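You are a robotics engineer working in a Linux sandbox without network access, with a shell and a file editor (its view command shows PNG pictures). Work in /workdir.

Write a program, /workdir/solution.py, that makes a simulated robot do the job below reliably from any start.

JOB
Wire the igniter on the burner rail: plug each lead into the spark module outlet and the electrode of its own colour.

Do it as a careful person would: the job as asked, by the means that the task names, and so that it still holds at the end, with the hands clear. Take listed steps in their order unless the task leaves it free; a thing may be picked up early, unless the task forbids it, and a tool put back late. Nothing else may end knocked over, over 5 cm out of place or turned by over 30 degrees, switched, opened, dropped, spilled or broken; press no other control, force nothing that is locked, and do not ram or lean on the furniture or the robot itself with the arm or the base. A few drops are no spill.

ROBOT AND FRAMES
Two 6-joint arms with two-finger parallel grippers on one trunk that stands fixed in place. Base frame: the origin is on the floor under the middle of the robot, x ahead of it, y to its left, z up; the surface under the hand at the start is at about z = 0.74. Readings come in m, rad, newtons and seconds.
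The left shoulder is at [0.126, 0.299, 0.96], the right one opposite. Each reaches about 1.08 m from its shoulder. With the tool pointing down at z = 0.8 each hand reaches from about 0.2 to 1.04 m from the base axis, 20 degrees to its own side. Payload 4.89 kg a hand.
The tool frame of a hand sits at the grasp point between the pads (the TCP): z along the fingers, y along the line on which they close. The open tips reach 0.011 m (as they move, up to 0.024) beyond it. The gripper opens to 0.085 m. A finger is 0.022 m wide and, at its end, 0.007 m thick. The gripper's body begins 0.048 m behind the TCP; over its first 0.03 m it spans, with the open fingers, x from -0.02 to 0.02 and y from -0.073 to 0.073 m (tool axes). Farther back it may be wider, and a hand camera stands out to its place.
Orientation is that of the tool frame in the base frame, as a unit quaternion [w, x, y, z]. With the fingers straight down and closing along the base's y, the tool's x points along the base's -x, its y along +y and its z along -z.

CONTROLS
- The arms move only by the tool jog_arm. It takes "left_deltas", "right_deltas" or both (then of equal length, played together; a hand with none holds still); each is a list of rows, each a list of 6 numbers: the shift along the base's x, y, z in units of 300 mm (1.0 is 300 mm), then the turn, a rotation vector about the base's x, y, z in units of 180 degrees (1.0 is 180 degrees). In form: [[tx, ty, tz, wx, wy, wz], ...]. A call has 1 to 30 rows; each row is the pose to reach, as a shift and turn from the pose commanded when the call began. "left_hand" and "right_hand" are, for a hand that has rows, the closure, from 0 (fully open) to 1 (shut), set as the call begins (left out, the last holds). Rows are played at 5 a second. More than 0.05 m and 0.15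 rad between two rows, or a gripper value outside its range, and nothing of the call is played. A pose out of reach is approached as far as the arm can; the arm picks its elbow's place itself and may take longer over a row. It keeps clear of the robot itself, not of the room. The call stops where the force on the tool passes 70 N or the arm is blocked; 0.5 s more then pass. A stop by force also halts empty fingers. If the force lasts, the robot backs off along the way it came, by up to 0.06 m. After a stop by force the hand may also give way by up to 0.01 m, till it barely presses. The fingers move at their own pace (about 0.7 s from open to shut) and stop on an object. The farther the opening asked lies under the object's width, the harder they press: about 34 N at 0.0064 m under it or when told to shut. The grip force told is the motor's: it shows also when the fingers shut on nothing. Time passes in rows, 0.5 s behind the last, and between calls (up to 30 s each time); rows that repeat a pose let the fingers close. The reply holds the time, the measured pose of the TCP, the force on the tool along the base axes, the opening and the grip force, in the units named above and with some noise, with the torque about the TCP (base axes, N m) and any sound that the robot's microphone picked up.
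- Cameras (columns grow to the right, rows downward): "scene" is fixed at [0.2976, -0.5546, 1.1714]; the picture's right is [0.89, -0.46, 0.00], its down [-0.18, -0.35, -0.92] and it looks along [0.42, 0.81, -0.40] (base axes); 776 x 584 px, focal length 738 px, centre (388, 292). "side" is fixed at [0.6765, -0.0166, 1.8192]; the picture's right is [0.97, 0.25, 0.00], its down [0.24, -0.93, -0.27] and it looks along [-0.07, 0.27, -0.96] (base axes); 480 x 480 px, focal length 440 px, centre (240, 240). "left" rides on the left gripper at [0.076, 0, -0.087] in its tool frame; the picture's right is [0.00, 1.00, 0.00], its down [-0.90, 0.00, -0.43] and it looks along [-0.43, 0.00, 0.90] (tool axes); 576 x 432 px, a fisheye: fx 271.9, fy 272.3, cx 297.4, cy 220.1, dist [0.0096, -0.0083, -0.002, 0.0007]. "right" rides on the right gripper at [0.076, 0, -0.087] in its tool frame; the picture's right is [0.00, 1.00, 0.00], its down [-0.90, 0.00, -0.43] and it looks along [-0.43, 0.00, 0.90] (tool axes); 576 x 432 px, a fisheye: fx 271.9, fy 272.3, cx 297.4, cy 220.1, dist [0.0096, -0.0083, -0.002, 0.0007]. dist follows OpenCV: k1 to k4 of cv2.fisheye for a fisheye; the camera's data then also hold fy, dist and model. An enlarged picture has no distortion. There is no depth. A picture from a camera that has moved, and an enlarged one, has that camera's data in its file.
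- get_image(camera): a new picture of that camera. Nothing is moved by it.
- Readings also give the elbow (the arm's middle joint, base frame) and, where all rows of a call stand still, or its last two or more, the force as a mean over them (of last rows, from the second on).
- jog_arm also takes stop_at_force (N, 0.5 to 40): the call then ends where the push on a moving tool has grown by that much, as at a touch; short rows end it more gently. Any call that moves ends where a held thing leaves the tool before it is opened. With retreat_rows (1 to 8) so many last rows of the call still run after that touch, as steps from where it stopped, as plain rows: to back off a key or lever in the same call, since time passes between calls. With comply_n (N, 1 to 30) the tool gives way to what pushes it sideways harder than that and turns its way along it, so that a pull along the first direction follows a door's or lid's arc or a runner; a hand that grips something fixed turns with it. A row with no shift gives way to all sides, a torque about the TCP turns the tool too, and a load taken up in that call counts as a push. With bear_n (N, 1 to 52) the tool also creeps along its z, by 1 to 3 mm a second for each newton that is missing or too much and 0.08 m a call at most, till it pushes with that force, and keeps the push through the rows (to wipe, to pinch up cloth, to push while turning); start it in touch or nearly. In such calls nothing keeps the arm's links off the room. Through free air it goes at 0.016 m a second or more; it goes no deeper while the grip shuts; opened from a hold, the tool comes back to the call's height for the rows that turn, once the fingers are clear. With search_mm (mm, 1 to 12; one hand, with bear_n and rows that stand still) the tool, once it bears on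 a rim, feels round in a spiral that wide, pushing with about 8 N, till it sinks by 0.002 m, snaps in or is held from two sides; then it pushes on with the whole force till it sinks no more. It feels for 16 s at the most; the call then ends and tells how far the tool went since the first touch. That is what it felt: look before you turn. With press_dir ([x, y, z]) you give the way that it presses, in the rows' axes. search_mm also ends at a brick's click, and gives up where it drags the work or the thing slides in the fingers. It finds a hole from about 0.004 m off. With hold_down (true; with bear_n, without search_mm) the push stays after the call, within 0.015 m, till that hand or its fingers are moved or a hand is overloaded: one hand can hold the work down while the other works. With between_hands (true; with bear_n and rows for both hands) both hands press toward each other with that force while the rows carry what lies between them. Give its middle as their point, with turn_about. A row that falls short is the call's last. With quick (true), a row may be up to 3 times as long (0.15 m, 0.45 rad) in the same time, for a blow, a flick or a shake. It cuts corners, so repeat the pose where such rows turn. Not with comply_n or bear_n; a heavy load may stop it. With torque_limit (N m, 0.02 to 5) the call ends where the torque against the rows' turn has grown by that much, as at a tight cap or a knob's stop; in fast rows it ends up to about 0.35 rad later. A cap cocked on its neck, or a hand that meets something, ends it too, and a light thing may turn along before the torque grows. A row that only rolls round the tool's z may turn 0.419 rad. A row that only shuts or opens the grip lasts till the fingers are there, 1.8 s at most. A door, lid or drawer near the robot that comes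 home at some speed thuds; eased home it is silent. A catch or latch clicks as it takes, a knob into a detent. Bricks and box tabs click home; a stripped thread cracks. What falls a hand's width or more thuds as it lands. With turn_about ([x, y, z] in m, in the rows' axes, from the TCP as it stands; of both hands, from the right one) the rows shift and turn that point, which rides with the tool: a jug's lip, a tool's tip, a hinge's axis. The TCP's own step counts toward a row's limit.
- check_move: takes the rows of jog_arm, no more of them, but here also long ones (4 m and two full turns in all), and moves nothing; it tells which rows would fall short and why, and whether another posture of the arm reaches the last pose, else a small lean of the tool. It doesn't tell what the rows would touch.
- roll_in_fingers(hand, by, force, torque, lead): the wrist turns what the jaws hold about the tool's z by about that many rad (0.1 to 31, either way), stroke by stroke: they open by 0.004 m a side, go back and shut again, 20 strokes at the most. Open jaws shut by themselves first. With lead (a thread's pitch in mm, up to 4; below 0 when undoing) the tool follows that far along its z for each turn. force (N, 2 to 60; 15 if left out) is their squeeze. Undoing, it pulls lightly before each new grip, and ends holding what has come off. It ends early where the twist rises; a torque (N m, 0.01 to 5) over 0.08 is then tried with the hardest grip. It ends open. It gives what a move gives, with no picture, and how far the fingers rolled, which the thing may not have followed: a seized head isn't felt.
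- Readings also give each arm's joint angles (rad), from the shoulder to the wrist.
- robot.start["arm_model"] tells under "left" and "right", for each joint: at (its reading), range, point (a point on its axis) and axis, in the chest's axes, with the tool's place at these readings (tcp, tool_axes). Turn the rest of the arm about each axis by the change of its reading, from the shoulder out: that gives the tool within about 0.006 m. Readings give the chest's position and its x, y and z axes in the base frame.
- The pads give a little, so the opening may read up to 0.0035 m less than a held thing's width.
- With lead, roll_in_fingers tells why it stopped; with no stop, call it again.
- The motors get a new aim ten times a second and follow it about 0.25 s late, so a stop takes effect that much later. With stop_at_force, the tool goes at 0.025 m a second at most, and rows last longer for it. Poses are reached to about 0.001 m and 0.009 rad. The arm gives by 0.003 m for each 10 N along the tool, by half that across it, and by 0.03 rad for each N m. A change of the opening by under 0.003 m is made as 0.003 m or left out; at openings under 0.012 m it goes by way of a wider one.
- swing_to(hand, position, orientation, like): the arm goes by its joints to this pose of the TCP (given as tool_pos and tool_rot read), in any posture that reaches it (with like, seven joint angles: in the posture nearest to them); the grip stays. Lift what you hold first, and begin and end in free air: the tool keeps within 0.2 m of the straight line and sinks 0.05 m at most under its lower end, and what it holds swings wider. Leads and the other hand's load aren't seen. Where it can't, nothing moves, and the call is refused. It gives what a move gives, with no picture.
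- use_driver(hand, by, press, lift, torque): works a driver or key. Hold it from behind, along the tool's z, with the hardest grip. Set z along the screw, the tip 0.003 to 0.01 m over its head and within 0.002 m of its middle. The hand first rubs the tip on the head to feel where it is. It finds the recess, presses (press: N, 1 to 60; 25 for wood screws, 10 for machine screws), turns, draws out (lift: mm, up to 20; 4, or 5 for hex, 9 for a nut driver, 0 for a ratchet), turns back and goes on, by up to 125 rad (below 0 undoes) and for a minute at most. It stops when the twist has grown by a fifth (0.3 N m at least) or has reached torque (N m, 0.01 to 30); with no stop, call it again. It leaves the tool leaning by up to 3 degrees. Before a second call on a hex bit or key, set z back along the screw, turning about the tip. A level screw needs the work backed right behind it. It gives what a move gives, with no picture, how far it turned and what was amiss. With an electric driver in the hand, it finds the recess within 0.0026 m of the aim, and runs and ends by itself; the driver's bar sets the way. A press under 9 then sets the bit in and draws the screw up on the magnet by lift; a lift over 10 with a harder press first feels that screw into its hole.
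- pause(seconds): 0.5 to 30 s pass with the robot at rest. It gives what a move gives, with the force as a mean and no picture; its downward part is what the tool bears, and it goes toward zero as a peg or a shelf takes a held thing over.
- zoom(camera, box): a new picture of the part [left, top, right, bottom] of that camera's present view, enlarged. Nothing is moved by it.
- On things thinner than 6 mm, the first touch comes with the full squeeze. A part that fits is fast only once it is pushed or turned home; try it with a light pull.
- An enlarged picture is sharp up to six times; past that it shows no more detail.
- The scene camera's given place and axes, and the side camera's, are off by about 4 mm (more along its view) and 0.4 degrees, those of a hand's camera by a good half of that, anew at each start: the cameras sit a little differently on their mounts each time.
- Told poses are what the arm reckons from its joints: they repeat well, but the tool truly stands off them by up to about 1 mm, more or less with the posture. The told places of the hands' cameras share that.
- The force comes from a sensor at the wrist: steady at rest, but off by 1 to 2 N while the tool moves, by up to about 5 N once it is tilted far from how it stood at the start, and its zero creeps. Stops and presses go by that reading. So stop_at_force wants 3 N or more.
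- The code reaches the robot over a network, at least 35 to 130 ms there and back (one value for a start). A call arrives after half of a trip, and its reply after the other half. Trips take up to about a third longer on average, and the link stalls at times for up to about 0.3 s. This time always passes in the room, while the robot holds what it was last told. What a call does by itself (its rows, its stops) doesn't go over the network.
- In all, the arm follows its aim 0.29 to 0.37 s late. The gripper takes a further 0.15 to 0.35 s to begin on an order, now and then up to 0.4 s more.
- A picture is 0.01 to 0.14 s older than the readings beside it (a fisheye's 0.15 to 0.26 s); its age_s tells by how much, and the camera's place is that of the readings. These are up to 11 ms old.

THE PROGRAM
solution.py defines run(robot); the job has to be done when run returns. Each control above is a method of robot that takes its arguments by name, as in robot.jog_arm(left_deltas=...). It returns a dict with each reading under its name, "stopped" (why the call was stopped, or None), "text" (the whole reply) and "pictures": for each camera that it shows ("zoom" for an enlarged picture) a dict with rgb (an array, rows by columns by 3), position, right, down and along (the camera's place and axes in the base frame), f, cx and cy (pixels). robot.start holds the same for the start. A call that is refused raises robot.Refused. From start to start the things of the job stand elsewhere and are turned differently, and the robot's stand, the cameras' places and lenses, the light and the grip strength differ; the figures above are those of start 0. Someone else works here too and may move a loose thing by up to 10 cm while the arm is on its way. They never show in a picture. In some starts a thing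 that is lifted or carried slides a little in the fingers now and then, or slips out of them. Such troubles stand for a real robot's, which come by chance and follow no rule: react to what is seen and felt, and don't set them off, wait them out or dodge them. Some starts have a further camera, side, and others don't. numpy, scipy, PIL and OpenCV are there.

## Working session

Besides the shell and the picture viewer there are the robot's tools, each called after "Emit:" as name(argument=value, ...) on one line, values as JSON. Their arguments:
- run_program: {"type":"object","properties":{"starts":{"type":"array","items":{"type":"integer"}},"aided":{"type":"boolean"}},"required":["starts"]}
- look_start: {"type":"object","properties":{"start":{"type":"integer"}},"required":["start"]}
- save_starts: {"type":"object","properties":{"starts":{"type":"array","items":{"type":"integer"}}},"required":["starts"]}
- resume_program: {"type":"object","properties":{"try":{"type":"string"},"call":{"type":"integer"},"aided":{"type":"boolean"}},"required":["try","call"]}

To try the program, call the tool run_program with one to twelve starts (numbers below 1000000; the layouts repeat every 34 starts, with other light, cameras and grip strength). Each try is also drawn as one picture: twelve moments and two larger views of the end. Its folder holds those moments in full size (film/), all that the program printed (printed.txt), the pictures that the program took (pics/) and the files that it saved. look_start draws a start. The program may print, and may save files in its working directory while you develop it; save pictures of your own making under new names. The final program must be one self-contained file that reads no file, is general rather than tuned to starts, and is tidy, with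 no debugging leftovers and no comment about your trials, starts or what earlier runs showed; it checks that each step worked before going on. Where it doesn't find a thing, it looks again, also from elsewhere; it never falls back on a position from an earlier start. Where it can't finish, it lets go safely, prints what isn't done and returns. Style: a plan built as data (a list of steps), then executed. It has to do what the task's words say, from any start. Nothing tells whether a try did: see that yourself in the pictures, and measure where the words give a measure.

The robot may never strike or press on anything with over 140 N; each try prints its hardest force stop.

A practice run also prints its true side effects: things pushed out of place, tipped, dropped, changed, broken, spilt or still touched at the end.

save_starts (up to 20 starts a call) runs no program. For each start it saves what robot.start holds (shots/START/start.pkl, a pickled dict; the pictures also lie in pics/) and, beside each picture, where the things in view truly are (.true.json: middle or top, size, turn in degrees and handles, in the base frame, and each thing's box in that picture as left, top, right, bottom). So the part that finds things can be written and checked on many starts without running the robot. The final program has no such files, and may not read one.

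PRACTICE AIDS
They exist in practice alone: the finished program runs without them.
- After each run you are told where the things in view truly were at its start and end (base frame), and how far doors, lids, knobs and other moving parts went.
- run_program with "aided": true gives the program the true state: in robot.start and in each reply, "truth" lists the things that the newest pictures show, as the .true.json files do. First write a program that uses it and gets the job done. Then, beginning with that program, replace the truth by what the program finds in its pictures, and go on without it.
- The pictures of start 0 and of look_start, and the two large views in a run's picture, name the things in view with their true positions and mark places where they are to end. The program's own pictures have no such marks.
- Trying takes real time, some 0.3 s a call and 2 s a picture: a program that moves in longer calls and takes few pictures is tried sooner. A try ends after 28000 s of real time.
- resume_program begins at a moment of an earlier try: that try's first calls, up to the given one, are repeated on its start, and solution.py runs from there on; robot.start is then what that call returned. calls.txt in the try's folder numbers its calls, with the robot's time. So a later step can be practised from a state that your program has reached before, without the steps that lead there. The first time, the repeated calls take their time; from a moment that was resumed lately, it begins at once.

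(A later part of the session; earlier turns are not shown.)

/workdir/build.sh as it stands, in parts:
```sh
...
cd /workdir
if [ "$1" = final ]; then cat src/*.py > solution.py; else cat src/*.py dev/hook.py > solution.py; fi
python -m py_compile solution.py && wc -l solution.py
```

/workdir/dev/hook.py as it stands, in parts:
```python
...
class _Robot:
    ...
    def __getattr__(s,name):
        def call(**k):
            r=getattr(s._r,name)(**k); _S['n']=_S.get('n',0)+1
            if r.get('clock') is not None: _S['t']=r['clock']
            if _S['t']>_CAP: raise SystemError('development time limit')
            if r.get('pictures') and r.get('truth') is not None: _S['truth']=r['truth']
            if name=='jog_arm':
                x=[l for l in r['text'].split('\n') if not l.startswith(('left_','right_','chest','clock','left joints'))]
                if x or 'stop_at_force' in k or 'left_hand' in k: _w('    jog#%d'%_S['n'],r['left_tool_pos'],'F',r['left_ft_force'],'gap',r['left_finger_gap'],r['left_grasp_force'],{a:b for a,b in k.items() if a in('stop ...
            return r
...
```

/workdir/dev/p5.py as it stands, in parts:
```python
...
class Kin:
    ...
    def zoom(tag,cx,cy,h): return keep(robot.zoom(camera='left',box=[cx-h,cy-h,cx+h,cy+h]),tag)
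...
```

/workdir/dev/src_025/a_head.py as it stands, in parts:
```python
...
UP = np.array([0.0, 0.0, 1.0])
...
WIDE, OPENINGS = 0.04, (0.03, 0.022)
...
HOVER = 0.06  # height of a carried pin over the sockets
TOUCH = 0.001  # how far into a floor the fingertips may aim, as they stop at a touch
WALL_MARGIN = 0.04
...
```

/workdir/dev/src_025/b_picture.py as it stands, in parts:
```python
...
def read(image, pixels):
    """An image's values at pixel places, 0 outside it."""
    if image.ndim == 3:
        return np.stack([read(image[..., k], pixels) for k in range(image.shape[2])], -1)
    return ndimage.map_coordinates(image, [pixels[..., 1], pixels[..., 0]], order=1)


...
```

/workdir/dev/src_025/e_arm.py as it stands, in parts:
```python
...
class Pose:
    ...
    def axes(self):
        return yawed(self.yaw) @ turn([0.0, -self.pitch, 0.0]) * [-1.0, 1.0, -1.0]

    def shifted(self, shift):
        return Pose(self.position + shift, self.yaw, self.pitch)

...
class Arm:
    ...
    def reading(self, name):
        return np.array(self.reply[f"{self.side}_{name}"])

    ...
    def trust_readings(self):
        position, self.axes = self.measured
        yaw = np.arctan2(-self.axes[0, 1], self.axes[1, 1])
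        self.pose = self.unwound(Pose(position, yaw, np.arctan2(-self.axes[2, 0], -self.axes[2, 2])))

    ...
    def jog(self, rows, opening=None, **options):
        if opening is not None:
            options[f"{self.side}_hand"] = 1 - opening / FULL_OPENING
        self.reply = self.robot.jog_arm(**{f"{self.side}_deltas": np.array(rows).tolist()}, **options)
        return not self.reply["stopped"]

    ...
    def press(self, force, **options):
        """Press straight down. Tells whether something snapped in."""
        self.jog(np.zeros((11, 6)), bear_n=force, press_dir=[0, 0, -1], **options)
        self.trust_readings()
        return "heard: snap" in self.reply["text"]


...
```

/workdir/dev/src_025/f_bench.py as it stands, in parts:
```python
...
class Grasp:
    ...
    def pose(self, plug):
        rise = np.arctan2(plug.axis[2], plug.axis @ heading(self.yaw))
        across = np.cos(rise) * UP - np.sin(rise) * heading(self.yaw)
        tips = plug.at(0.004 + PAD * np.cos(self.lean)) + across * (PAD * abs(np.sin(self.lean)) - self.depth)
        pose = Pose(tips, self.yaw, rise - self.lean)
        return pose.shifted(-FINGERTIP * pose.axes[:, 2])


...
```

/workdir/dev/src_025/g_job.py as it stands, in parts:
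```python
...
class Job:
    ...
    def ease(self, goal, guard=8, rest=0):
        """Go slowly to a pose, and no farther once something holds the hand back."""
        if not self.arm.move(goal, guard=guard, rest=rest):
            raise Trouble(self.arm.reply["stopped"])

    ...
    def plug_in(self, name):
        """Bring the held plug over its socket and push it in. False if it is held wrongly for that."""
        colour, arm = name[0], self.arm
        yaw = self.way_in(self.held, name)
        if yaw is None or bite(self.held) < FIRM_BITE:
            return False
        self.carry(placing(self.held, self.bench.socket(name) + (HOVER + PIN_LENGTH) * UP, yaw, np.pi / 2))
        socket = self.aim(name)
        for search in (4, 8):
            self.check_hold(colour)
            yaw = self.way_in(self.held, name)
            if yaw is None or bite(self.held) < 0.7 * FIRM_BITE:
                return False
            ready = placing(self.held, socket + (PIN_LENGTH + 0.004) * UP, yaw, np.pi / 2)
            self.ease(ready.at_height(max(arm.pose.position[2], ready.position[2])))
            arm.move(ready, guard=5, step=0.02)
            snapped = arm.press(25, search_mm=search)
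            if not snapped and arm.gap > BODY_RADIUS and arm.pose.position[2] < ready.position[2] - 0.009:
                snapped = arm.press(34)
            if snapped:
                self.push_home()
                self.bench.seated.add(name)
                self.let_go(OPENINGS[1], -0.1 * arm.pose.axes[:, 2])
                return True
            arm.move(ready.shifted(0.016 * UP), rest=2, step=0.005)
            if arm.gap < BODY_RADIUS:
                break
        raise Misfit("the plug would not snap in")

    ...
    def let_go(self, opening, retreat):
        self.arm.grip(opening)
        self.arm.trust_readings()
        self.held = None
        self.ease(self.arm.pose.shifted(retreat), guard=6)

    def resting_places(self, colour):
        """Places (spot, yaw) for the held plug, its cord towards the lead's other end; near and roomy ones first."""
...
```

Emit:
resume_program(try="026_start324", call=248, aided=true)

```text
start 324: the program ran to its end; ended at 509 s after 6 calls; force stops 0; side effects: ig yellow lead is still touched; ig blue lead is still touched; picture: runs/029_start324/film.png
truly, at the start (base frame, m): yellow igniter lead middle [0.733, 0.758, 0.746]; yellow plug middle [0.631, 0.798, 0.75], turned -98.0 degrees; yellow plug middle [0.624, 0.75, 0.75], turned -98.0 degrees; blue igniter lead middle [0.716, 0.644, 0.746]; blue plug middle [0.615, 0.683, 0.75], turned -98.0 degrees; blue plug middle [0.608, 0.635, 0.75], turned -98.0 degrees; red igniter lead middle [0.755, 0.087, 0.746]; red plug middle [0.65, 0.117, 0.75], turned -93.0 degrees; red plug middle [0.648, 0.069, 0.75], turned -93.0 degrees; green igniter lead middle [0.748, -0.029, 0.746]; green plug middle [0.643, 0.001, 0.75], turned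 -93.0 degrees; green plug middle [0.641, -0.047, 0.75], turned -93.0 degrees; second lead tray middle [0.719, 0.03, 0.747], turned -93.0 degrees
truly, at the end (base frame, m): yellow igniter lead middle [0.704, 0.342, 0.825]; yellow plug middle [0.698, 0.421, 0.803], turned -126.0 degrees; yellow plug middle [0.624, 0.332, 0.803], turned -98.0 degrees; blue igniter lead middle [0.692, 0.312, 0.807]; blue plug middle [0.696, 0.269, 0.803], turned -143.0 degrees; blue plug middle [0.625, 0.367, 0.803], turned -85.0 degrees; red igniter lead middle [0.707, 0.422, 0.839]; red plug middle [0.626, 0.401, 0.803], turned -89.0 degrees; red plug middle [0.698, 0.497, 0.803], turned -54.0 degrees; green igniter lead middle [0.717, 0.415, 0.857]; green plug middle [0.626, 0.435, 0.803], turned -95.0 degrees; green plug middle [0.697, 0.345, 0.803], turned -47.0 degrees; burner rail middle [0.69, 0.384, 0.766], turned -91.0 degrees; second lead tray middle [0.719, 0.031, 0.747], turned -93.0 degrees; first lead tray middle [0.692, 0.706, 0.747], turned -99.0 degrees
start ['left_tool_pos: [0.6625, 0.3177, 0.8286]', 'left_tool_rot: [0.422, -0.295, 0.844, 0.149]', 'left_ft_force: [1.3, -3.1, 7.2]', 'left_torque: [0.1, 0.48, 0.33]', 'left_finger_gap: 0.022', "stopped in row 2 (left hand): the force on the tool changed by as much as was asked; the commanded pose now lies on the row's line, as far along as the tool got"]
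     yellow plug [0.698, 0.421, 0.803] 0 [0.778, 0.828]
     yellow plug [0.624, 0.332, 0.803] 3 [0.778, 0.829]
     blue plug [0.696, 0.269, 0.803] 0 [0.778, 0.828]
     blue plug [0.625, 0.367, 0.803] 0 [0.778, 0.828]
     red plug [0.626, 0.401, 0.803] 0 [0.778, 0.828]
     red plug [0.698, 0.497, 0.803] 0 [0.778, 0.828]
     green plug [0.626, 0.435, 0.803] 0 [0.778, 0.828]
     green plug [0.697, 0.345, 0.803] 0 [0.778, 0.828]
```

```bash
cd /workdir && python - <<'E'
from PIL import Image
import glob
m=Image.new('RGB',(480*3,480*3))
for j,r in enumerate(('027_start326','028_start326','029_start324')):
    f=sorted(glob.glob(f'runs/{r}/pics/*zoom.png'))[-3:]; print(f)
    for k,x in enumerate(f): m.paste(Image.open(x).resize((480,480)),(480*k,480*j))
m.save('m1.png')
E
```

```text
['runs/027_start326/pics/286_zoom.png', 'runs/027_start326/pics/288_zoom.png', 'runs/027_start326/pics/290_zoom.png']
['runs/028_start326/pics/297_zoom.png', 'runs/028_start326/pics/299_zoom.png', 'runs/028_start326/pics/301_zoom.png']
['runs/029_start324/pics/291_zoom.png', 'runs/029_start324/pics/293_zoom.png', 'runs/029_start324/pics/295_zoom.png']
```

View /workdir/m1.png

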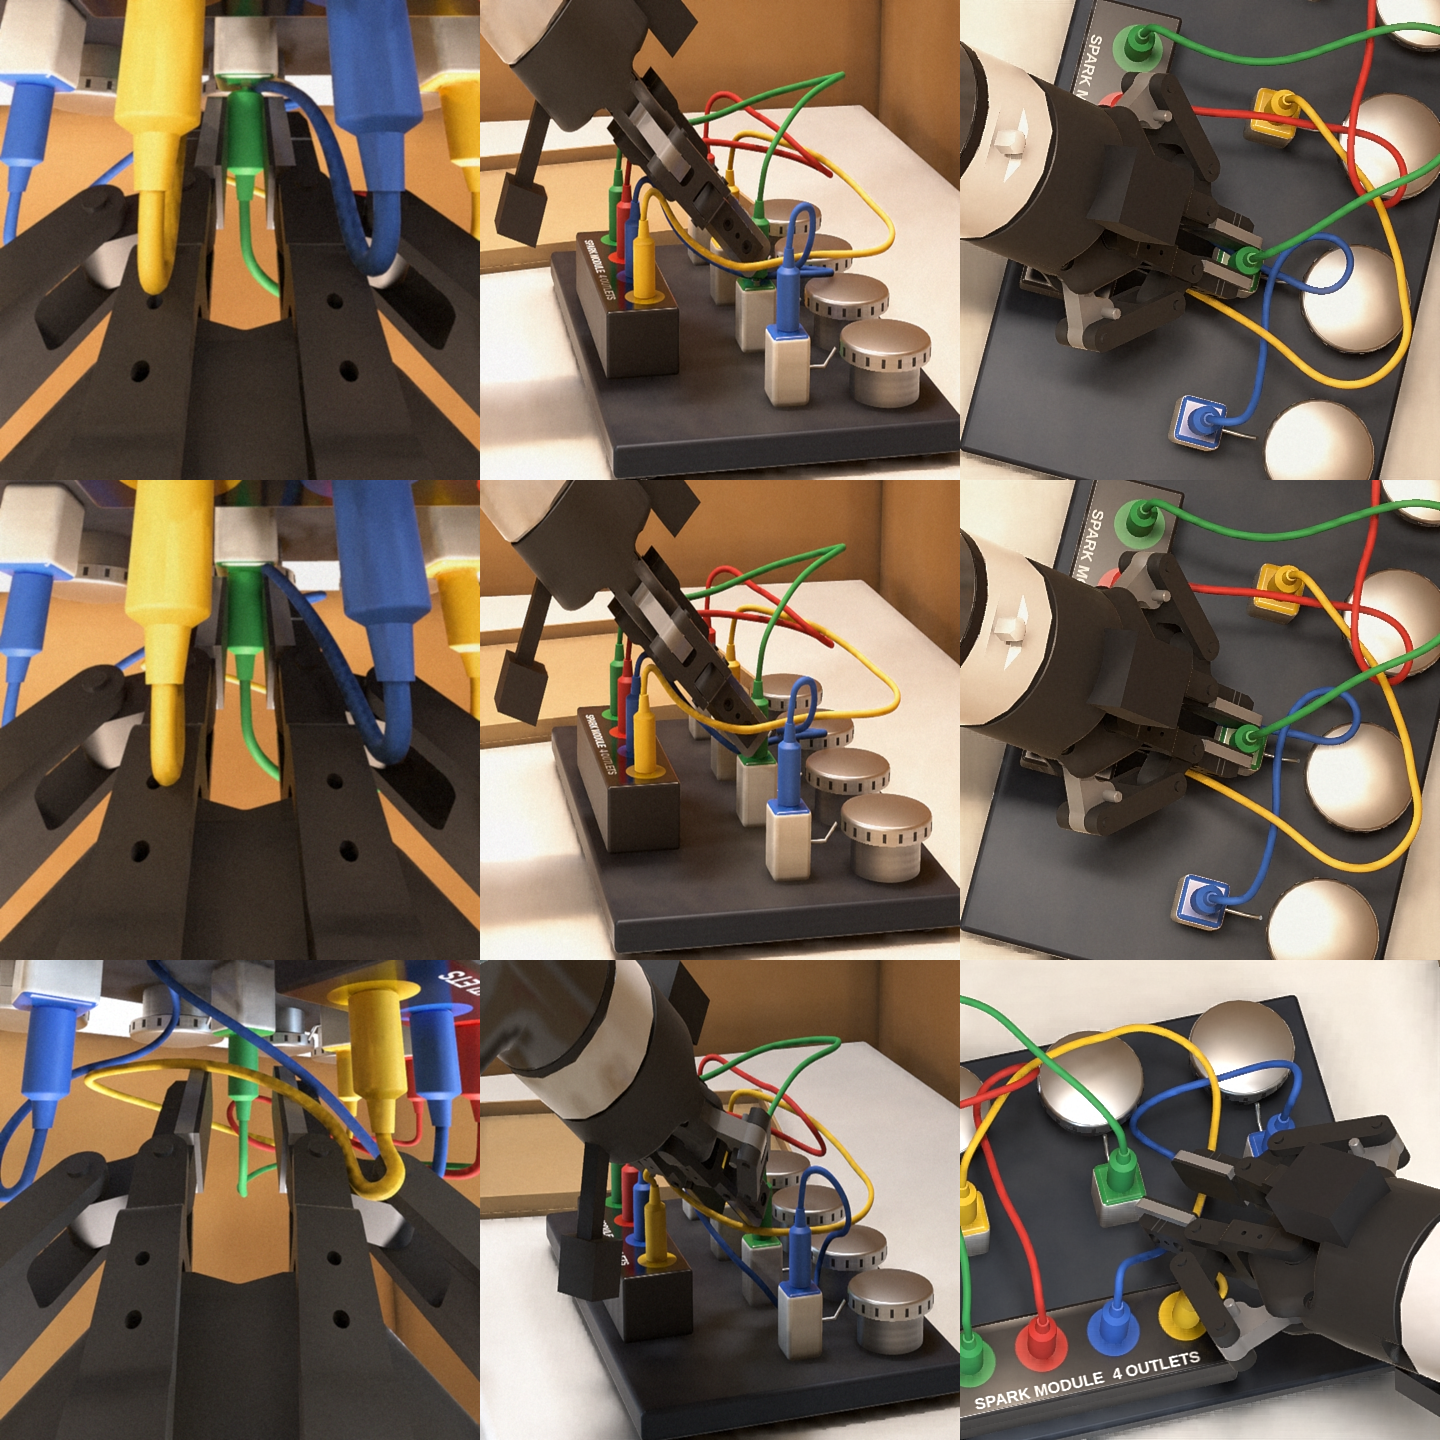

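```bash
cd /workdir && cat > solution.py <<'E'
import numpy as np
from scipy.spatial.transform import Rotation
def run(robot):
    z=Rotation.from_quat(np.roll(robot.start['left_tool_rot'],-1)).as_matrix()[:,2]
    d=-0.09*z+np.array([0,0,0.035]); print(robot.start['left_tool_pos'],z.round(2),robot.start['left_ft_force'],robot.start['left_finger_gap'])
    for k in range(10):
        r=robot.jog_arm(left_deltas=[list(d/10/0.3)+[0,0,0]],stop_at_force=6)
        print(r['left_tool_pos'],r['left_ft_force'],r['stopped'])
E
```

```text
(no output)
```

Emit:
resume_program(try="026_start324", call=247)

```text
start 324: the program ran to its end; ended at 518 s after 10 calls; force stops 0; side effects: none; picture: runs/030_start324/film.png
truly, at the start (base frame, m): yellow igniter lead middle [0.733, 0.758, 0.746]; yellow plug middle [0.631, 0.798, 0.75], turned -98.0 degrees; yellow plug middle [0.624, 0.75, 0.75], turned -98.0 degrees; blue igniter lead middle [0.716, 0.644, 0.746]; blue plug middle [0.615, 0.683, 0.75], turned -98.0 degrees; blue plug middle [0.608, 0.635, 0.75], turned -98.0 degrees; red igniter lead middle [0.755, 0.087, 0.746]; red plug middle [0.65, 0.117, 0.75], turned -93.0 degrees; red plug middle [0.648, 0.069, 0.75], turned -93.0 degrees; green igniter lead middle [0.748, -0.029, 0.746]; green plug middle [0.643, 0.001, 0.75], turned -93.0 degrees; green plug middle [0.641, -0.047, 0.75], turned -93.0 degrees; second lead tray middle [0.719, 0.03, 0.747], turned -93.0 degrees
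truly, at the end (base frame, m): yellow igniter lead middle [0.713, 0.348, 0.825]; yellow plug middle [0.698, 0.421, 0.803], turned -126.0 degrees; yellow plug middle [0.625, 0.333, 0.803], turned -96.0 degrees; blue igniter lead middle [0.694, 0.314, 0.811]; blue plug middle [0.696, 0.269, 0.803], turned -143.0 degrees; blue plug middle [0.625, 0.367, 0.803], turned -85.0 degrees; red igniter lead middle [0.708, 0.424, 0.838]; red plug middle [0.626, 0.401, 0.803], turned -89.0 degrees; red plug middle [0.698, 0.497, 0.803], turned -54.0 degrees; green igniter lead middle [0.717, 0.415, 0.857]; green plug middle [0.626, 0.435, 0.803], turned -95.0 degrees; green plug middle [0.697, 0.345, 0.803], turned -47.0 degrees; burner rail middle [0.69, 0.384, 0.766], turned -91.0 degrees; second lead tray middle [0.719, 0.031, 0.747], turned -93.0 degrees
[0.6813, 0.3327, 0.8178] [ 0.63  0.51 -0.58] [1.0, -3.6, 3.3] 0.0217
[0.6762, 0.3286, 0.8174] [2.2, -2.1, 3.1] None
[0.6707, 0.3244, 0.8255] [2.6, -1.3, 2.7] None
[0.665, 0.319, 0.8349] [1.8, -2.0, 3.2] None
[0.6588, 0.3143, 0.8433] [1.4, -3.0, 2.7] None
[0.6533, 0.3102, 0.8517] [1.5, -3.1, 2.5] None
[0.6474, 0.3053, 0.8609] [1.2, -3.3, 2.6] None
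[0.6415, 0.3008, 0.8693] [0.8, -3.4, 2.8] None
[0.6366, 0.2963, 0.8782] [0.4, -3.3, 2.2] None
[0.6298, 0.2917, 0.8871] [0.1, -3.2, 2.6] None
[0.6248, 0.2868, 0.8953] [0.8, -3.7, 2.6] None
```

Emit:
resume_program(try="026_start323", call=268)

```text
start 323: the program ran to its end; ended at 578 s after 10 calls; force stops 0; side effects: none; picture: runs/031_start323/film.png
truly, at the start (base frame, m): yellow igniter lead middle [0.76, 0.682, 0.746]; yellow plug middle [0.652, 0.694, 0.75], turned -84.0 degrees; yellow plug middle [0.657, 0.646, 0.75], turned -84.0 degrees; blue igniter lead middle [0.773, 0.567, 0.746]; blue plug middle [0.665, 0.579, 0.75], turned -84.0 degrees; blue plug middle [0.67, 0.531, 0.75], turned -84.0 degrees; red igniter lead middle [0.73, 0.011, 0.746]; red plug middle [0.621, 0.01, 0.75], turned -77.0 degrees; red plug middle [0.632, -0.036, 0.75], turned -77.0 degrees; green igniter lead middle [0.756, -0.102, 0.746]; green plug middle [0.647, -0.103, 0.75], turned -77.0 degrees; green plug middle [0.658, -0.149, 0.75], turned -77.0 degrees; second lead tray middle [0.711, -0.053, 0.747], turned -77.0 degrees; burner rail middle [0.742, 0.3, 0.766], turned -89.0 degrees
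truly, at the end (base frame, m): yellow igniter lead middle [0.765, 0.298, 0.822]; yellow plug middle [0.749, 0.338, 0.803], turned -134.0 degrees; yellow plug middle [0.677, 0.248, 0.803], turned -85.0 degrees; blue igniter lead middle [0.753, 0.237, 0.816]; blue plug middle [0.75, 0.186, 0.803], turned -143.0 degrees; blue plug middle [0.677, 0.282, 0.803], turned -101.0 degrees; red igniter lead middle [0.745, 0.326, 0.85]; red plug middle [0.677, 0.316, 0.803], turned -87.0 degrees; red plug middle [0.748, 0.414, 0.803], turned -67.0 degrees; green igniter lead middle [0.765, 0.325, 0.868]; green plug middle [0.676, 0.35, 0.803], turned -98.0 degrees; green plug middle [0.749, 0.262, 0.803], turned -90.0 degrees; burner rail middle [0.742, 0.3, 0.766], turned -89.0 degrees; second lead tray middle [0.712, -0.056, 0.747], turned -77.0 degrees; first lead tray middle [0.733, 0.621, 0.747], turned -83.0 degrees
[0.7316, 0.2617, 0.8219] [ 0.73  0.02 -0.68] [1.2, 0.5, 2.5] 0.0217
[0.7261, 0.2612, 0.8208] [4.6, -0.6, 5.7] None
[0.7185, 0.2618, 0.8281] [0.3, 0.8, 0.6] None
[0.7118, 0.2619, 0.8384] [-0.2, 0.6, 0.6] None
[0.7049, 0.2614, 0.848] [0.1, 0.4, 0.7] None
[0.6984, 0.2612, 0.8576] [-0.1, 0.5, 0.7] None
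[0.6916, 0.261, 0.8671] [-0.2, 0.8, 0.6] None
[0.6852, 0.2609, 0.8767] [0.2, 0.8, 0.0] None
[0.679, 0.2608, 0.886] [0.2, 0.4, 0.6] None
[0.6721, 0.2603, 0.8958] [0.2, 0.8, 0.7] None
[0.6653, 0.26, 0.9055] [-0.4, 0.5, 0.7] None
```

```bash
cd /workdir && cat > solution.py <<'E'
import numpy as np
def show(robot,tag,r):
    print(tag,[l.replace('left_','') for l in r.get('text','').split('\n') if l.startswith(('clock','left_tool_pos','left_ft','left_finger','heard','stopped','the left'))])
    r=robot.get_image(camera='scene')
    t=r['truth']; t=t['things'] if isinstance(t,dict) else t
    for x in t:
        if x['name']=='blue plug' and x['centre'][1]<0.22: print('    ',x['centre'],x['tilt'],x['foot_top_z'])
def up(robot,d,n=1,**k): return robot.jog_arm(left_deltas=[[d[0]/.3,d[1]/.3,d[2]/.3,0,0,0]]*n,**k)
def run(robot):
    for k in range(2):
        show(robot,'open',up(robot,(0,0,0),left_hand=0.74))
        show(robot,'shut',up(robot,(0,0,0),left_hand=1.0))
        show(robot,'press',robot.jog_arm(left_deltas=[[0]*6]*11,bear_n=25,press_dir=[0,0,-1],search_mm=1))
    show(robot,'open',up(robot,(0,0,0),left_hand=0.74))
    show(robot,'up5',up(robot,(0,0,0.005),3))
E
```

```text
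(no output)
```

Emit:
resume_program(try="019_start312", call=67, aided=true)

```text
start 312: the program ran to its end; ended at 177 s after 16 calls; force stops 0; side effects: ig blue lead is still touched; picture: runs/032_start312/film.png
truly, at the start (base frame, m): yellow igniter lead middle [0.84, 0.666, 0.746]; yellow plug middle [0.734, 0.688, 0.75], turned -89.0 degrees; yellow plug middle [0.734, 0.64, 0.75], turned -89.0 degrees; blue igniter lead middle [0.842, 0.55, 0.746]; blue plug middle [0.735, 0.572, 0.75], turned -89.0 degrees; blue plug middle [0.736, 0.524, 0.75], turned -89.0 degrees; red igniter lead middle [0.815, 0.028, 0.746]; red plug middle [0.708, 0.051, 0.75], turned -90.0 degrees; red plug middle [0.708, 0.004, 0.75], turned -90.0 degrees; green igniter lead middle [0.814, -0.089, 0.746]; green plug middle [0.708, -0.064, 0.75], turned -90.0 degrees; green plug middle [0.708, -0.113, 0.75], turned -90.0 degrees; second lead tray middle [0.782, -0.031, 0.747], turned -90.0 degrees
truly, at the end (base frame, m): yellow igniter lead middle [0.841, 0.666, 0.746]; yellow plug middle [0.734, 0.688, 0.75], turned -89.0 degrees; yellow plug middle [0.734, 0.64, 0.75], turned -89.0 degrees; blue igniter lead middle [0.764, 0.202, 0.825]; blue plug middle [0.764, 0.182, 0.803], turned -97.0 degrees; blue plug middle [0.682, 0.271, 0.803], turned -82.0 degrees; red igniter lead middle [0.815, 0.028, 0.746]; red plug middle [0.708, 0.051, 0.75], turned -90.0 degrees; red plug middle [0.708, 0.004, 0.75], turned -90.0 degrees; green igniter lead middle [0.814, -0.089, 0.746]; green plug middle [0.708, -0.064, 0.75], turned -90.0 degrees; green plug middle [0.708, -0.113, 0.75], turned -90.0 degrees; burner rail middle [0.744, 0.295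, 0.766], turned -84.0 degrees; second lead tray middle [0.782, -0.031, 0.747], turned -90.0 degrees; first lead tray middle [0.809, 0.607, 0.747], turned -89.0 degrees
open ['clock: 134.3', 'tool_pos: [0.7443, 0.1803, 0.8206]', 'ft_force: [-0.6, -1.0, 1.8]', 'finger_gap: 0.0227']
     [0.763, 0.182, 0.805] 2 [0.78, 0.83]
shut ['clock: 135.8', 'tool_pos: [0.7443, 0.1803, 0.8207]', 'ft_force: [-0.5, -0.9, 1.7]', 'finger_gap: 0.0127']
     [0.763, 0.182, 0.805] 2 [0.78, 0.83]
press ['clock: 153.2', 'tool_pos: [0.7445, 0.1803, 0.8179]', 'ft_force: [1.3, -4.9, 10.1]', 'finger_gap: 0.0127', 'the left tool went since the first touch: [-0.0004, 0.0001, -0.0028]']
     [0.763, 0.182, 0.803] 1 [0.778, 0.828]
open ['clock: 154.8', 'tool_pos: [0.7445, 0.1803, 0.8178]', 'ft_force: [-0.3, 0.3, 1.4]', 'finger_gap: 0.0224']
     [0.763, 0.182, 0.803] 1 [0.778, 0.828]
shut ['clock: 156.2', 'tool_pos: [0.7445, 0.1803, 0.8179]', 'ft_force: [-0.1, -0.1, 1.3]', 'finger_gap: 0.0127']
     [0.763, 0.182, 0.803] 1 [0.778, 0.828]
press ['clock: 173.6', 'tool_pos: [0.7446, 0.1805, 0.8178]', 'ft_force: [-0.1, -0.5, 8.8]', 'finger_gap: 0.0127', 'the left tool went since the first touch: [0.0001, 0.0004, 0.0]']
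     [0.764, 0.182, 0.803] 0 [0.778, 0.828]
open ['clock: 175.4', 'tool_pos: [0.7446, 0.1804, 0.8177]', 'ft_force: [-0.7, -0.5, 1.1]', 'finger_gap: 0.0224']
     [0.764, 0.182, 0.803] 0 [0.778, 0.828]
up5 ['clock: 176.8', 'tool_pos: [0.7443, 0.1814, 0.8188]', 'ft_force: [-0.2, -0.5, 0.9]', 'finger_gap: 0.0224']
     [0.764, 0.182, 0.803] 0 [0.778, 0.828]
```

```bash
cd /workdir && python - <<'E'
def sub(f,a,b):
    s=open(f).read(); assert s.count(a)==1,(f,a,s.count(a)); open(f,'w').write(s.replace(a,b))
sub('src/e_arm.py','''        """Press straight down. Tells whether something snapped in."""
        self.jog(np.zeros((11, 6)), bear_n=force, press_dir=[0, 0, -1], **options)
        self.trust_readings()
        return "heard: snap" in self.reply["text"]
''','''        """Press straight down and ease off again. Tells whether something snapped in."""
        before = self.reading("ft_force")[2]
        self.jog(np.zeros((11, 6)), bear_n=force, press_dir=[0, 0, -1], **options)
        snapped, load = "heard: snap" in self.reply["text"], self.reading("ft_force")[2] - before
        if not self.reply["stopped"]:
            self.jog([[0, 0, GIVE * max(load, 0) / 0.3, 0, 0, 0]] * 2)
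        self.trust_readings()
        return snapped
''')
sub('src/a_head.py','''TOUCH = 0.001  #''','''GIVE = 0.00045  # how far the commanded pose sinks under the true one for each newton of a press
TOUCH = 0.001  #''')
sub('src/g_job.py','''self.let_go(OPENINGS[1], -0.1 * arm.pose.axes[:, 2])''','''self.let_go(OPENINGS[1], 0.03 * UP - 0.09 * arm.pose.axes[:, 2])''')
sub('src/g_job.py','''        self.arm.trust_readings()
        self.held = None
        self.ease(self.arm.pose.shifted(retreat), guard=6)
''','''        self.held = None
        self.ease(self.arm.pose.shifted(retreat), guard=6, rest=2)
        self.arm.trust_readings()
''')
sub('dev/hook.py',"if x or 'stop_at_force' in k or 'left_hand' in k:","if x or 'stop_at_force' in k or 'left_hand' in k or 'bear_n' in k or _S['tag'].startswith('push_home'):")
E
./build.sh
```

```text
1411 solution.py
```

Emit:
run_program(starts=[323,324,326,312], aided=true)

```text
start 323: the program crashed; ended at 1800 s after 916 calls; force stops 0; side effects: none; picture: runs/033_start323/film.png
truly, at the start (base frame, m): yellow igniter lead middle [0.76, 0.682, 0.746]; yellow plug middle [0.652, 0.694, 0.75], turned -84.0 degrees; yellow plug middle [0.657, 0.646, 0.75], turned -84.0 degrees; blue igniter lead middle [0.773, 0.567, 0.746]; blue plug middle [0.665, 0.579, 0.75], turned -84.0 degrees; blue plug middle [0.67, 0.531, 0.75], turned -84.0 degrees; red igniter lead middle [0.73, 0.011, 0.746]; red plug middle [0.621, 0.01, 0.75], turned -77.0 degrees; red plug middle [0.632, -0.036, 0.75], turned -77.0 degrees; green igniter lead middle [0.756, -0.102, 0.746]; green plug middle [0.647, -0.103, 0.75], turned -77.0 degrees; green plug middle [0.658, -0.149, 0.75], turned -77.0 degrees; second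 lead tray middle [0.711, -0.053, 0.747], turned -77.0 degrees; burner rail middle [0.742, 0.3, 0.766], turned -89.0 degrees
truly, at the end (base frame, m): yellow igniter lead middle [0.711, 0.244, 0.821]; yellow plug middle [0.748, 0.31, 0.804], turned -111.0 degrees; yellow plug middle [0.694, 0.209, 0.803], turned 147.0 degrees; blue igniter lead middle [0.79, 0.202, 0.809]; blue plug middle [0.812, 0.229, 0.794], turned 146.0 degrees; blue plug middle [0.688, 0.243, 0.803], turned -84.0 degrees; red igniter lead middle [0.773, 0.446, 0.773]; red plug middle [0.772, 0.314, 0.766], turned 148.0 degrees; red plug middle [0.799, 0.581, 0.75], turned -143.0 degrees; green igniter lead middle [0.729, 0.33, 0.827]; green plug middle [0.675, 0.31, 0.804], turned -76.0 degrees; green plug middle [0.763, 0.236, 0.803], turned 70.0 degrees; burner rail middle [0.749, 0.272, 0.766], turned -79.0 degrees; second lead tray middle [0.712, -0.057, 0.747], turned -77.0 degrees; first lead tray middle [0.735, 0.622, 0.747], turned -83.0 degrees
ol changed by as much as was asked; the commanded pose now lies on the row's line, as far along as the tool got
red electrode: stopped in row 8 (left hand): the force on the tool changed by as much as was asked; the commanded pose now lies on the row's line, as far along as the tool got
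red electrode: the socket does not show where it was
red electrode: the plug would not snap in
red electrode: the plug would not snap in
blue electrode: the socket does not show where it was
blue electrode: the plug would not snap in
Traceback (most recent call last):
  File "solution.py", line 1408, in run
    try: _run(_Robot(robot))
         ~~~~^^^^^^^^^^^^^^^
  File "solution.py", line 1292, in run
    step(job, *arguments)
    ~~~~^^^^^^^^^^^^^^^^^
  File "solution.py", line 1277, in mend
    self.connect(*name)
    ~~~~~~~~~~~~^^^^^^^
  File "solution.py", line 1342, in g
    try: out=f(*a,**k)
             ~^^^^^^^^
  File "solution.py", line 1255, in connect
    if not (self.take(name) and self.plug_in(name)):
            ~~~~~~~~~^^^^^^
  File "solution.py", line 1342, in g
    try: out=f(*a,**k)
             ~^^^^^^^^
  File "solution.py", line 1046, in take
    self.take_cord(colour, plug, others)
    ~~~~~~~~~~~~~~^^^^^^^^^^^^^^^^^^^^^^
  File "solution.py", line 1342, in g
    try: out=f(*a,**k)
             ~^^^^^^^^
  File "solution.py", line 1081, in take_cord
    self.pinch(piece, grasp, 2 * CORD_RADIUS)
    ~~~~~~~~~~^^^^^^^^^^^^^^^^^^^^^^^^^^^^^^^
  File "solution.py", line 1342, in g
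    try: out=f(*a,**k)
             ~^^^^^^^^
  File "solution.py", line 1093, in pinch
    arm.move(pose.shifted(0.05 * UP), grasp.opening)
    ~~~~~~~~^^^^^^^^^^^^^^^^^^^^^^^^^^^^^^^^^^^^^^^^
  File "solution.py", line 632, in move
    if not self.jog(rows, opening, **options):
           ~~~~~~~~^^^^^^^^^^^^^^^^^^^^^^^^^^
  File "solution.py", line 618, in jog
    self.reply = self.robot.jog_arm(**{f"{self.side}_deltas": np.array(rows).tolist()}, **options)
                 ~~~~~~~~~~~~~~~~~~^^^^^^^^^^^^^^^^^^^^^^^^^^^^^^^^^^^^^^^^^^^^^^^^^^^^^^^^^^^^^^^
  File "solution.py", line 1330, in call
    if _S['t']>_CAP: raise SystemError('development time limit')
                     ^^^^^^^^^^^^^^^^^^^^^^^^^^^^^^^^^^^^^^^^^^^
SystemError: development time limit

start 324: the program ran to its end; ended at 532 s after 261 calls; force stops 0; side effects: none; picture: runs/033_start324/film.png
truly, at the start (base frame, m): yellow igniter lead middle [0.733, 0.758, 0.746]; yellow plug middle [0.631, 0.798, 0.75], turned -98.0 degrees; yellow plug middle [0.624, 0.75, 0.75], turned -98.0 degrees; blue igniter lead middle [0.716, 0.644, 0.746]; blue plug middle [0.615, 0.683, 0.75], turned -98.0 degrees; blue plug middle [0.608, 0.635, 0.75], turned -98.0 degrees; red igniter lead middle [0.755, 0.087, 0.746]; red plug middle [0.65, 0.117, 0.75], turned -93.0 degrees; red plug middle [0.648, 0.069, 0.75], turned -93.0 degrees; green igniter lead middle [0.748, -0.029, 0.746]; green plug middle [0.643, 0.001, 0.75], turned -93.0 degrees; green plug middle [0.641, -0.047, 0.75], turned -93.0 degrees; second lead tray middle [0.719, 0.03, 0.747], turned -93.0 degrees
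truly, at the end (base frame, m): yellow igniter lead middle [0.716, 0.348, 0.823]; yellow plug middle [0.698, 0.421, 0.803], turned -133.0 degrees; yellow plug middle [0.625, 0.333, 0.803], turned -84.0 degrees; blue igniter lead middle [0.695, 0.317, 0.807]; blue plug middle [0.696, 0.269, 0.803], turned -146.0 degrees; blue plug middle [0.625, 0.367, 0.803], turned -93.0 degrees; red igniter lead middle [0.707, 0.424, 0.837]; red plug middle [0.626, 0.401, 0.803], turned -93.0 degrees; red plug middle [0.698, 0.497, 0.803], turned -56.0 degrees; green igniter lead middle [0.716, 0.413, 0.862]; green plug middle [0.626, 0.435, 0.803], turned -94.0 degrees; green plug middle [0.697, 0.345, 0.803], turned -89.0 degrees; burner rail middle [0.69, 0.384, 0.766], turned -91.0 degrees
All four leads are plugged in at both ends.

start 326: the program ran to its end; ended at 533 s after 268 calls; force stops 0; side effects: none; picture: runs/033_start326/film.png
truly, at the start (base frame, m): yellow igniter lead middle [0.704, 0.754, 0.746]; yellow plug middle [0.595, 0.761, 0.75], turned -81.0 degrees; yellow plug middle [0.603, 0.713, 0.75], turned -81.0 degrees; blue igniter lead middle [0.722, 0.64, 0.746]; blue plug middle [0.614, 0.646, 0.75], turned -81.0 degrees; blue plug middle [0.621, 0.599, 0.75], turned -81.0 degrees; red igniter lead middle [0.761, 0.095, 0.746]; red plug middle [0.659, 0.135, 0.75], turned -99.0 degrees; red plug middle [0.652, 0.087, 0.75], turned -99.0 degrees; green igniter lead middle [0.743, -0.02, 0.746]; green plug middle [0.641, 0.02, 0.75], turned -99.0 degrees; green plug middle [0.634, -0.027, 0.75], turned -99.0 degrees; second lead tray middle [0.72, 0.043, 0.747], turned -99.0 degrees
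truly, at the end (base frame, m): yellow igniter lead middle [0.778, 0.337, 0.831]; yellow plug middle [0.758, 0.412, 0.803], turned -133.0 degrees; yellow plug middle [0.686, 0.322, 0.803], turned -87.0 degrees; blue igniter lead middle [0.764, 0.328, 0.813]; blue plug middle [0.759, 0.26, 0.803], turned -132.0 degrees; blue plug middle [0.686, 0.356, 0.803], turned -86.0 degrees; red igniter lead middle [0.767, 0.415, 0.844]; red plug middle [0.686, 0.39, 0.803], turned -81.0 degrees; red plug middle [0.757, 0.488, 0.803], turned -45.0 degrees; green igniter lead middle [0.776, 0.406, 0.86]; green plug middle [0.686, 0.424, 0.803], turned -95.0 degrees; green plug middle [0.759, 0.336, 0.803], turned -77.0 degrees; burner rail middle [0.751, 0.374, 0.766], turned -89.0 degrees
All four leads are plugged in at both ends.

start 312: the program ran to its end; ended at 522 s after 264 calls; force stops 0; side effects: none; picture: runs/033_start312/film.png
truly, at the start (base frame, m): yellow igniter lead middle [0.84, 0.666, 0.746]; yellow plug middle [0.734, 0.688, 0.75], turned -89.0 degrees; yellow plug middle [0.734, 0.64, 0.75], turned -89.0 degrees; blue igniter lead middle [0.842, 0.55, 0.746]; blue plug middle [0.735, 0.572, 0.75], turned -89.0 degrees; blue plug middle [0.736, 0.524, 0.75], turned -89.0 degrees; red igniter lead middle [0.815, 0.028, 0.746]; red plug middle [0.708, 0.051, 0.75], turned -90.0 degrees; red plug middle [0.708, 0.004, 0.75], turned -90.0 degrees; green igniter lead middle [0.814, -0.089, 0.746]; green plug middle [0.708, -0.064, 0.75], turned -90.0 degrees; green plug middle [0.708, -0.113, 0.75], turned -90.0 degrees; second lead tray middle [0.782, -0.031, 0.747], turned -90.0 degrees
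truly, at the end (base frame, m): yellow igniter lead middle [0.771, 0.266, 0.815]; yellow plug middle [0.747, 0.333, 0.803], turned -76.0 degrees; yellow plug middle [0.685, 0.237, 0.803], turned -94.0 degrees; blue igniter lead middle [0.758, 0.228, 0.807]; blue plug middle [0.764, 0.182, 0.803], turned 18.0 degrees; blue plug middle [0.681, 0.271, 0.803], turned -84.0 degrees; red igniter lead middle [0.757, 0.338, 0.838]; red plug middle [0.678, 0.305, 0.803], turned -82.0 degrees; red plug middle [0.739, 0.409, 0.803], turned -51.0 degrees; green igniter lead middle [0.764, 0.329, 0.864]; green plug middle [0.674, 0.338, 0.803], turned -89.0 degrees; green plug middle [0.756, 0.257, 0.803], turned -74.0 degrees; burner rail middle [0.744, 0.295, 0.766], turned -84.0 degrees
All four leads are plugged in at both ends.
```

```bash
cd /workdir && grep -n -E "TROUBLE|> connect|> review|> lay_down|> take_cord" runs/033_start323/dbg.txt | cut -c1-170 | head -60
```

```text
16:  31.2 > connect [blue, outlet] call 15
60:  87.4 > connect [blue, electrode] call 44
105: 150.3 > connect [yellow, outlet] call 75
149: 214.5 > connect [yellow, electrode] call 104
194: 270.6 > connect [red, outlet] call 134
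238: 330.1 > connect [red, electrode] call 163
258: 347.9 > lay_down [red] call 175
310: 444.9 > connect [green, outlet] call 210
354: 509.7 > connect [green, electrode] call 239
387: 544.4 > lay_down [green] call 260
429: 606.8   ! aim TROUBLE the socket does not show where it was
430: 606.8   ! plug_in TROUBLE the socket does not show where it was
432: 606.8 > lay_down [green] call 290
444: 636.1 > review [] call 299
504: 718.2 > review [] call 338
519: 730.9 > connect [yellow, outlet] call 346
536: 746.5   ! pinch TROUBLE the fingers met something above the plug
537: 746.5   ! take TROUBLE the fingers met something above the plug
556: 768.8   ! pinch TROUBLE the fingers met something above the plug
557: 768.8   ! take TROUBLE the fingers met something above the plug
576: 791.2   ! pinch TROUBLE the fingers met something above the plug
577: 791.2   ! take TROUBLE the fingers met something above the plug
588: 805.4 > take_cord [yellow, Plug(c=[0.7008, 0.1263, 0.7661] yaw=100 rise=0.2), []] call 384
596: 825.3 > lay_down [yellow] call 396
649: 921.2 > connect [red, electrode] call 433
698: 956.1   ! measure TROUBLE the plug did not show clearly
719: 978.5   ! plug_in TROUBLE stopped in row 6 (left hand): the force on the tool changed by as much as was asked; the commanded pose now lies on the row's line, as far 
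721: 978.5 > lay_down [red] call 482
784:1039.6   ! measure TROUBLE the plug did not show clearly
791:1050.0   ! measure TROUBLE the plug did not show clearly
801:1061.8   ! measure TROUBLE the plug did not show clearly
822:1088.9   ! plug_in TROUBLE stopped in row 8 (left hand): the force on the tool changed by as much as was asked; the commanded pose now lies on the row's line, as far 
824:1088.9 > lay_down [red] call 557
846:1126.2 > take_cord [red, Plug(c=[0.7212, 0.2507, 0.7693] yaw=-38 rise=17.5), []] call 573
854:1145.0 > lay_down [red] call 585
855:1145.0   ! resting_pose TROUBLE there is no room to lay the plug down
871:1171.6 > take_cord [red, Plug(c=[0.7244, 0.2315, 0.7779] yaw=-24 rise=43.7), [Plug(c=[0.6806, 0.2482, 0.7608] yaw=-15 rise=60.0), Plug(c=[0.6897, 0.2083, 0.7808] yaw=
879:1190.6 > lay_down [red] call 608
914:1250.3   ! aim TROUBLE the socket does not show where it was
915:1250.3   ! plug_in TROUBLE the socket does not show where it was
917:1250.3 > lay_down [red] call 634
931:1275.4 > review [] call 645
990:1381.8   ! plug_in TROUBLE the plug would not snap in
992:1381.8 > lay_down [red] call 690
1003:1405.5 > review [] call 698
1060:1496.9   ! plug_in TROUBLE the plug would not snap in
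1062:1496.9 > lay_down [red] call 740
1073:1523.2 > review [] call 748
1089:1540.3 > connect [blue, electrode] call 757
1149:1589.1   ! aim TROUBLE the socket does not show where it was
1150:1589.1   ! plug_in TROUBLE the socket does not show where it was
1152:1589.1 > lay_down [blue] call 801
1153:1589.1   ! resting_pose TROUBLE there is no room to lay the plug down
1160:1601.3 > review [] call 806
1195:1631.7 > lay_down [blue] call 827
1196:1631.7   ! resting_pose TROUBLE there is no room to lay the plug down
1223:1666.3 > lay_down [blue] call 845
1224:1666.3   ! resting_pose TROUBLE there is no room to lay the plug down
1277:1743.7   ! plug_in TROUBLE the plug would not snap in
1279:1743.7 > lay_down [blue] call 883
```

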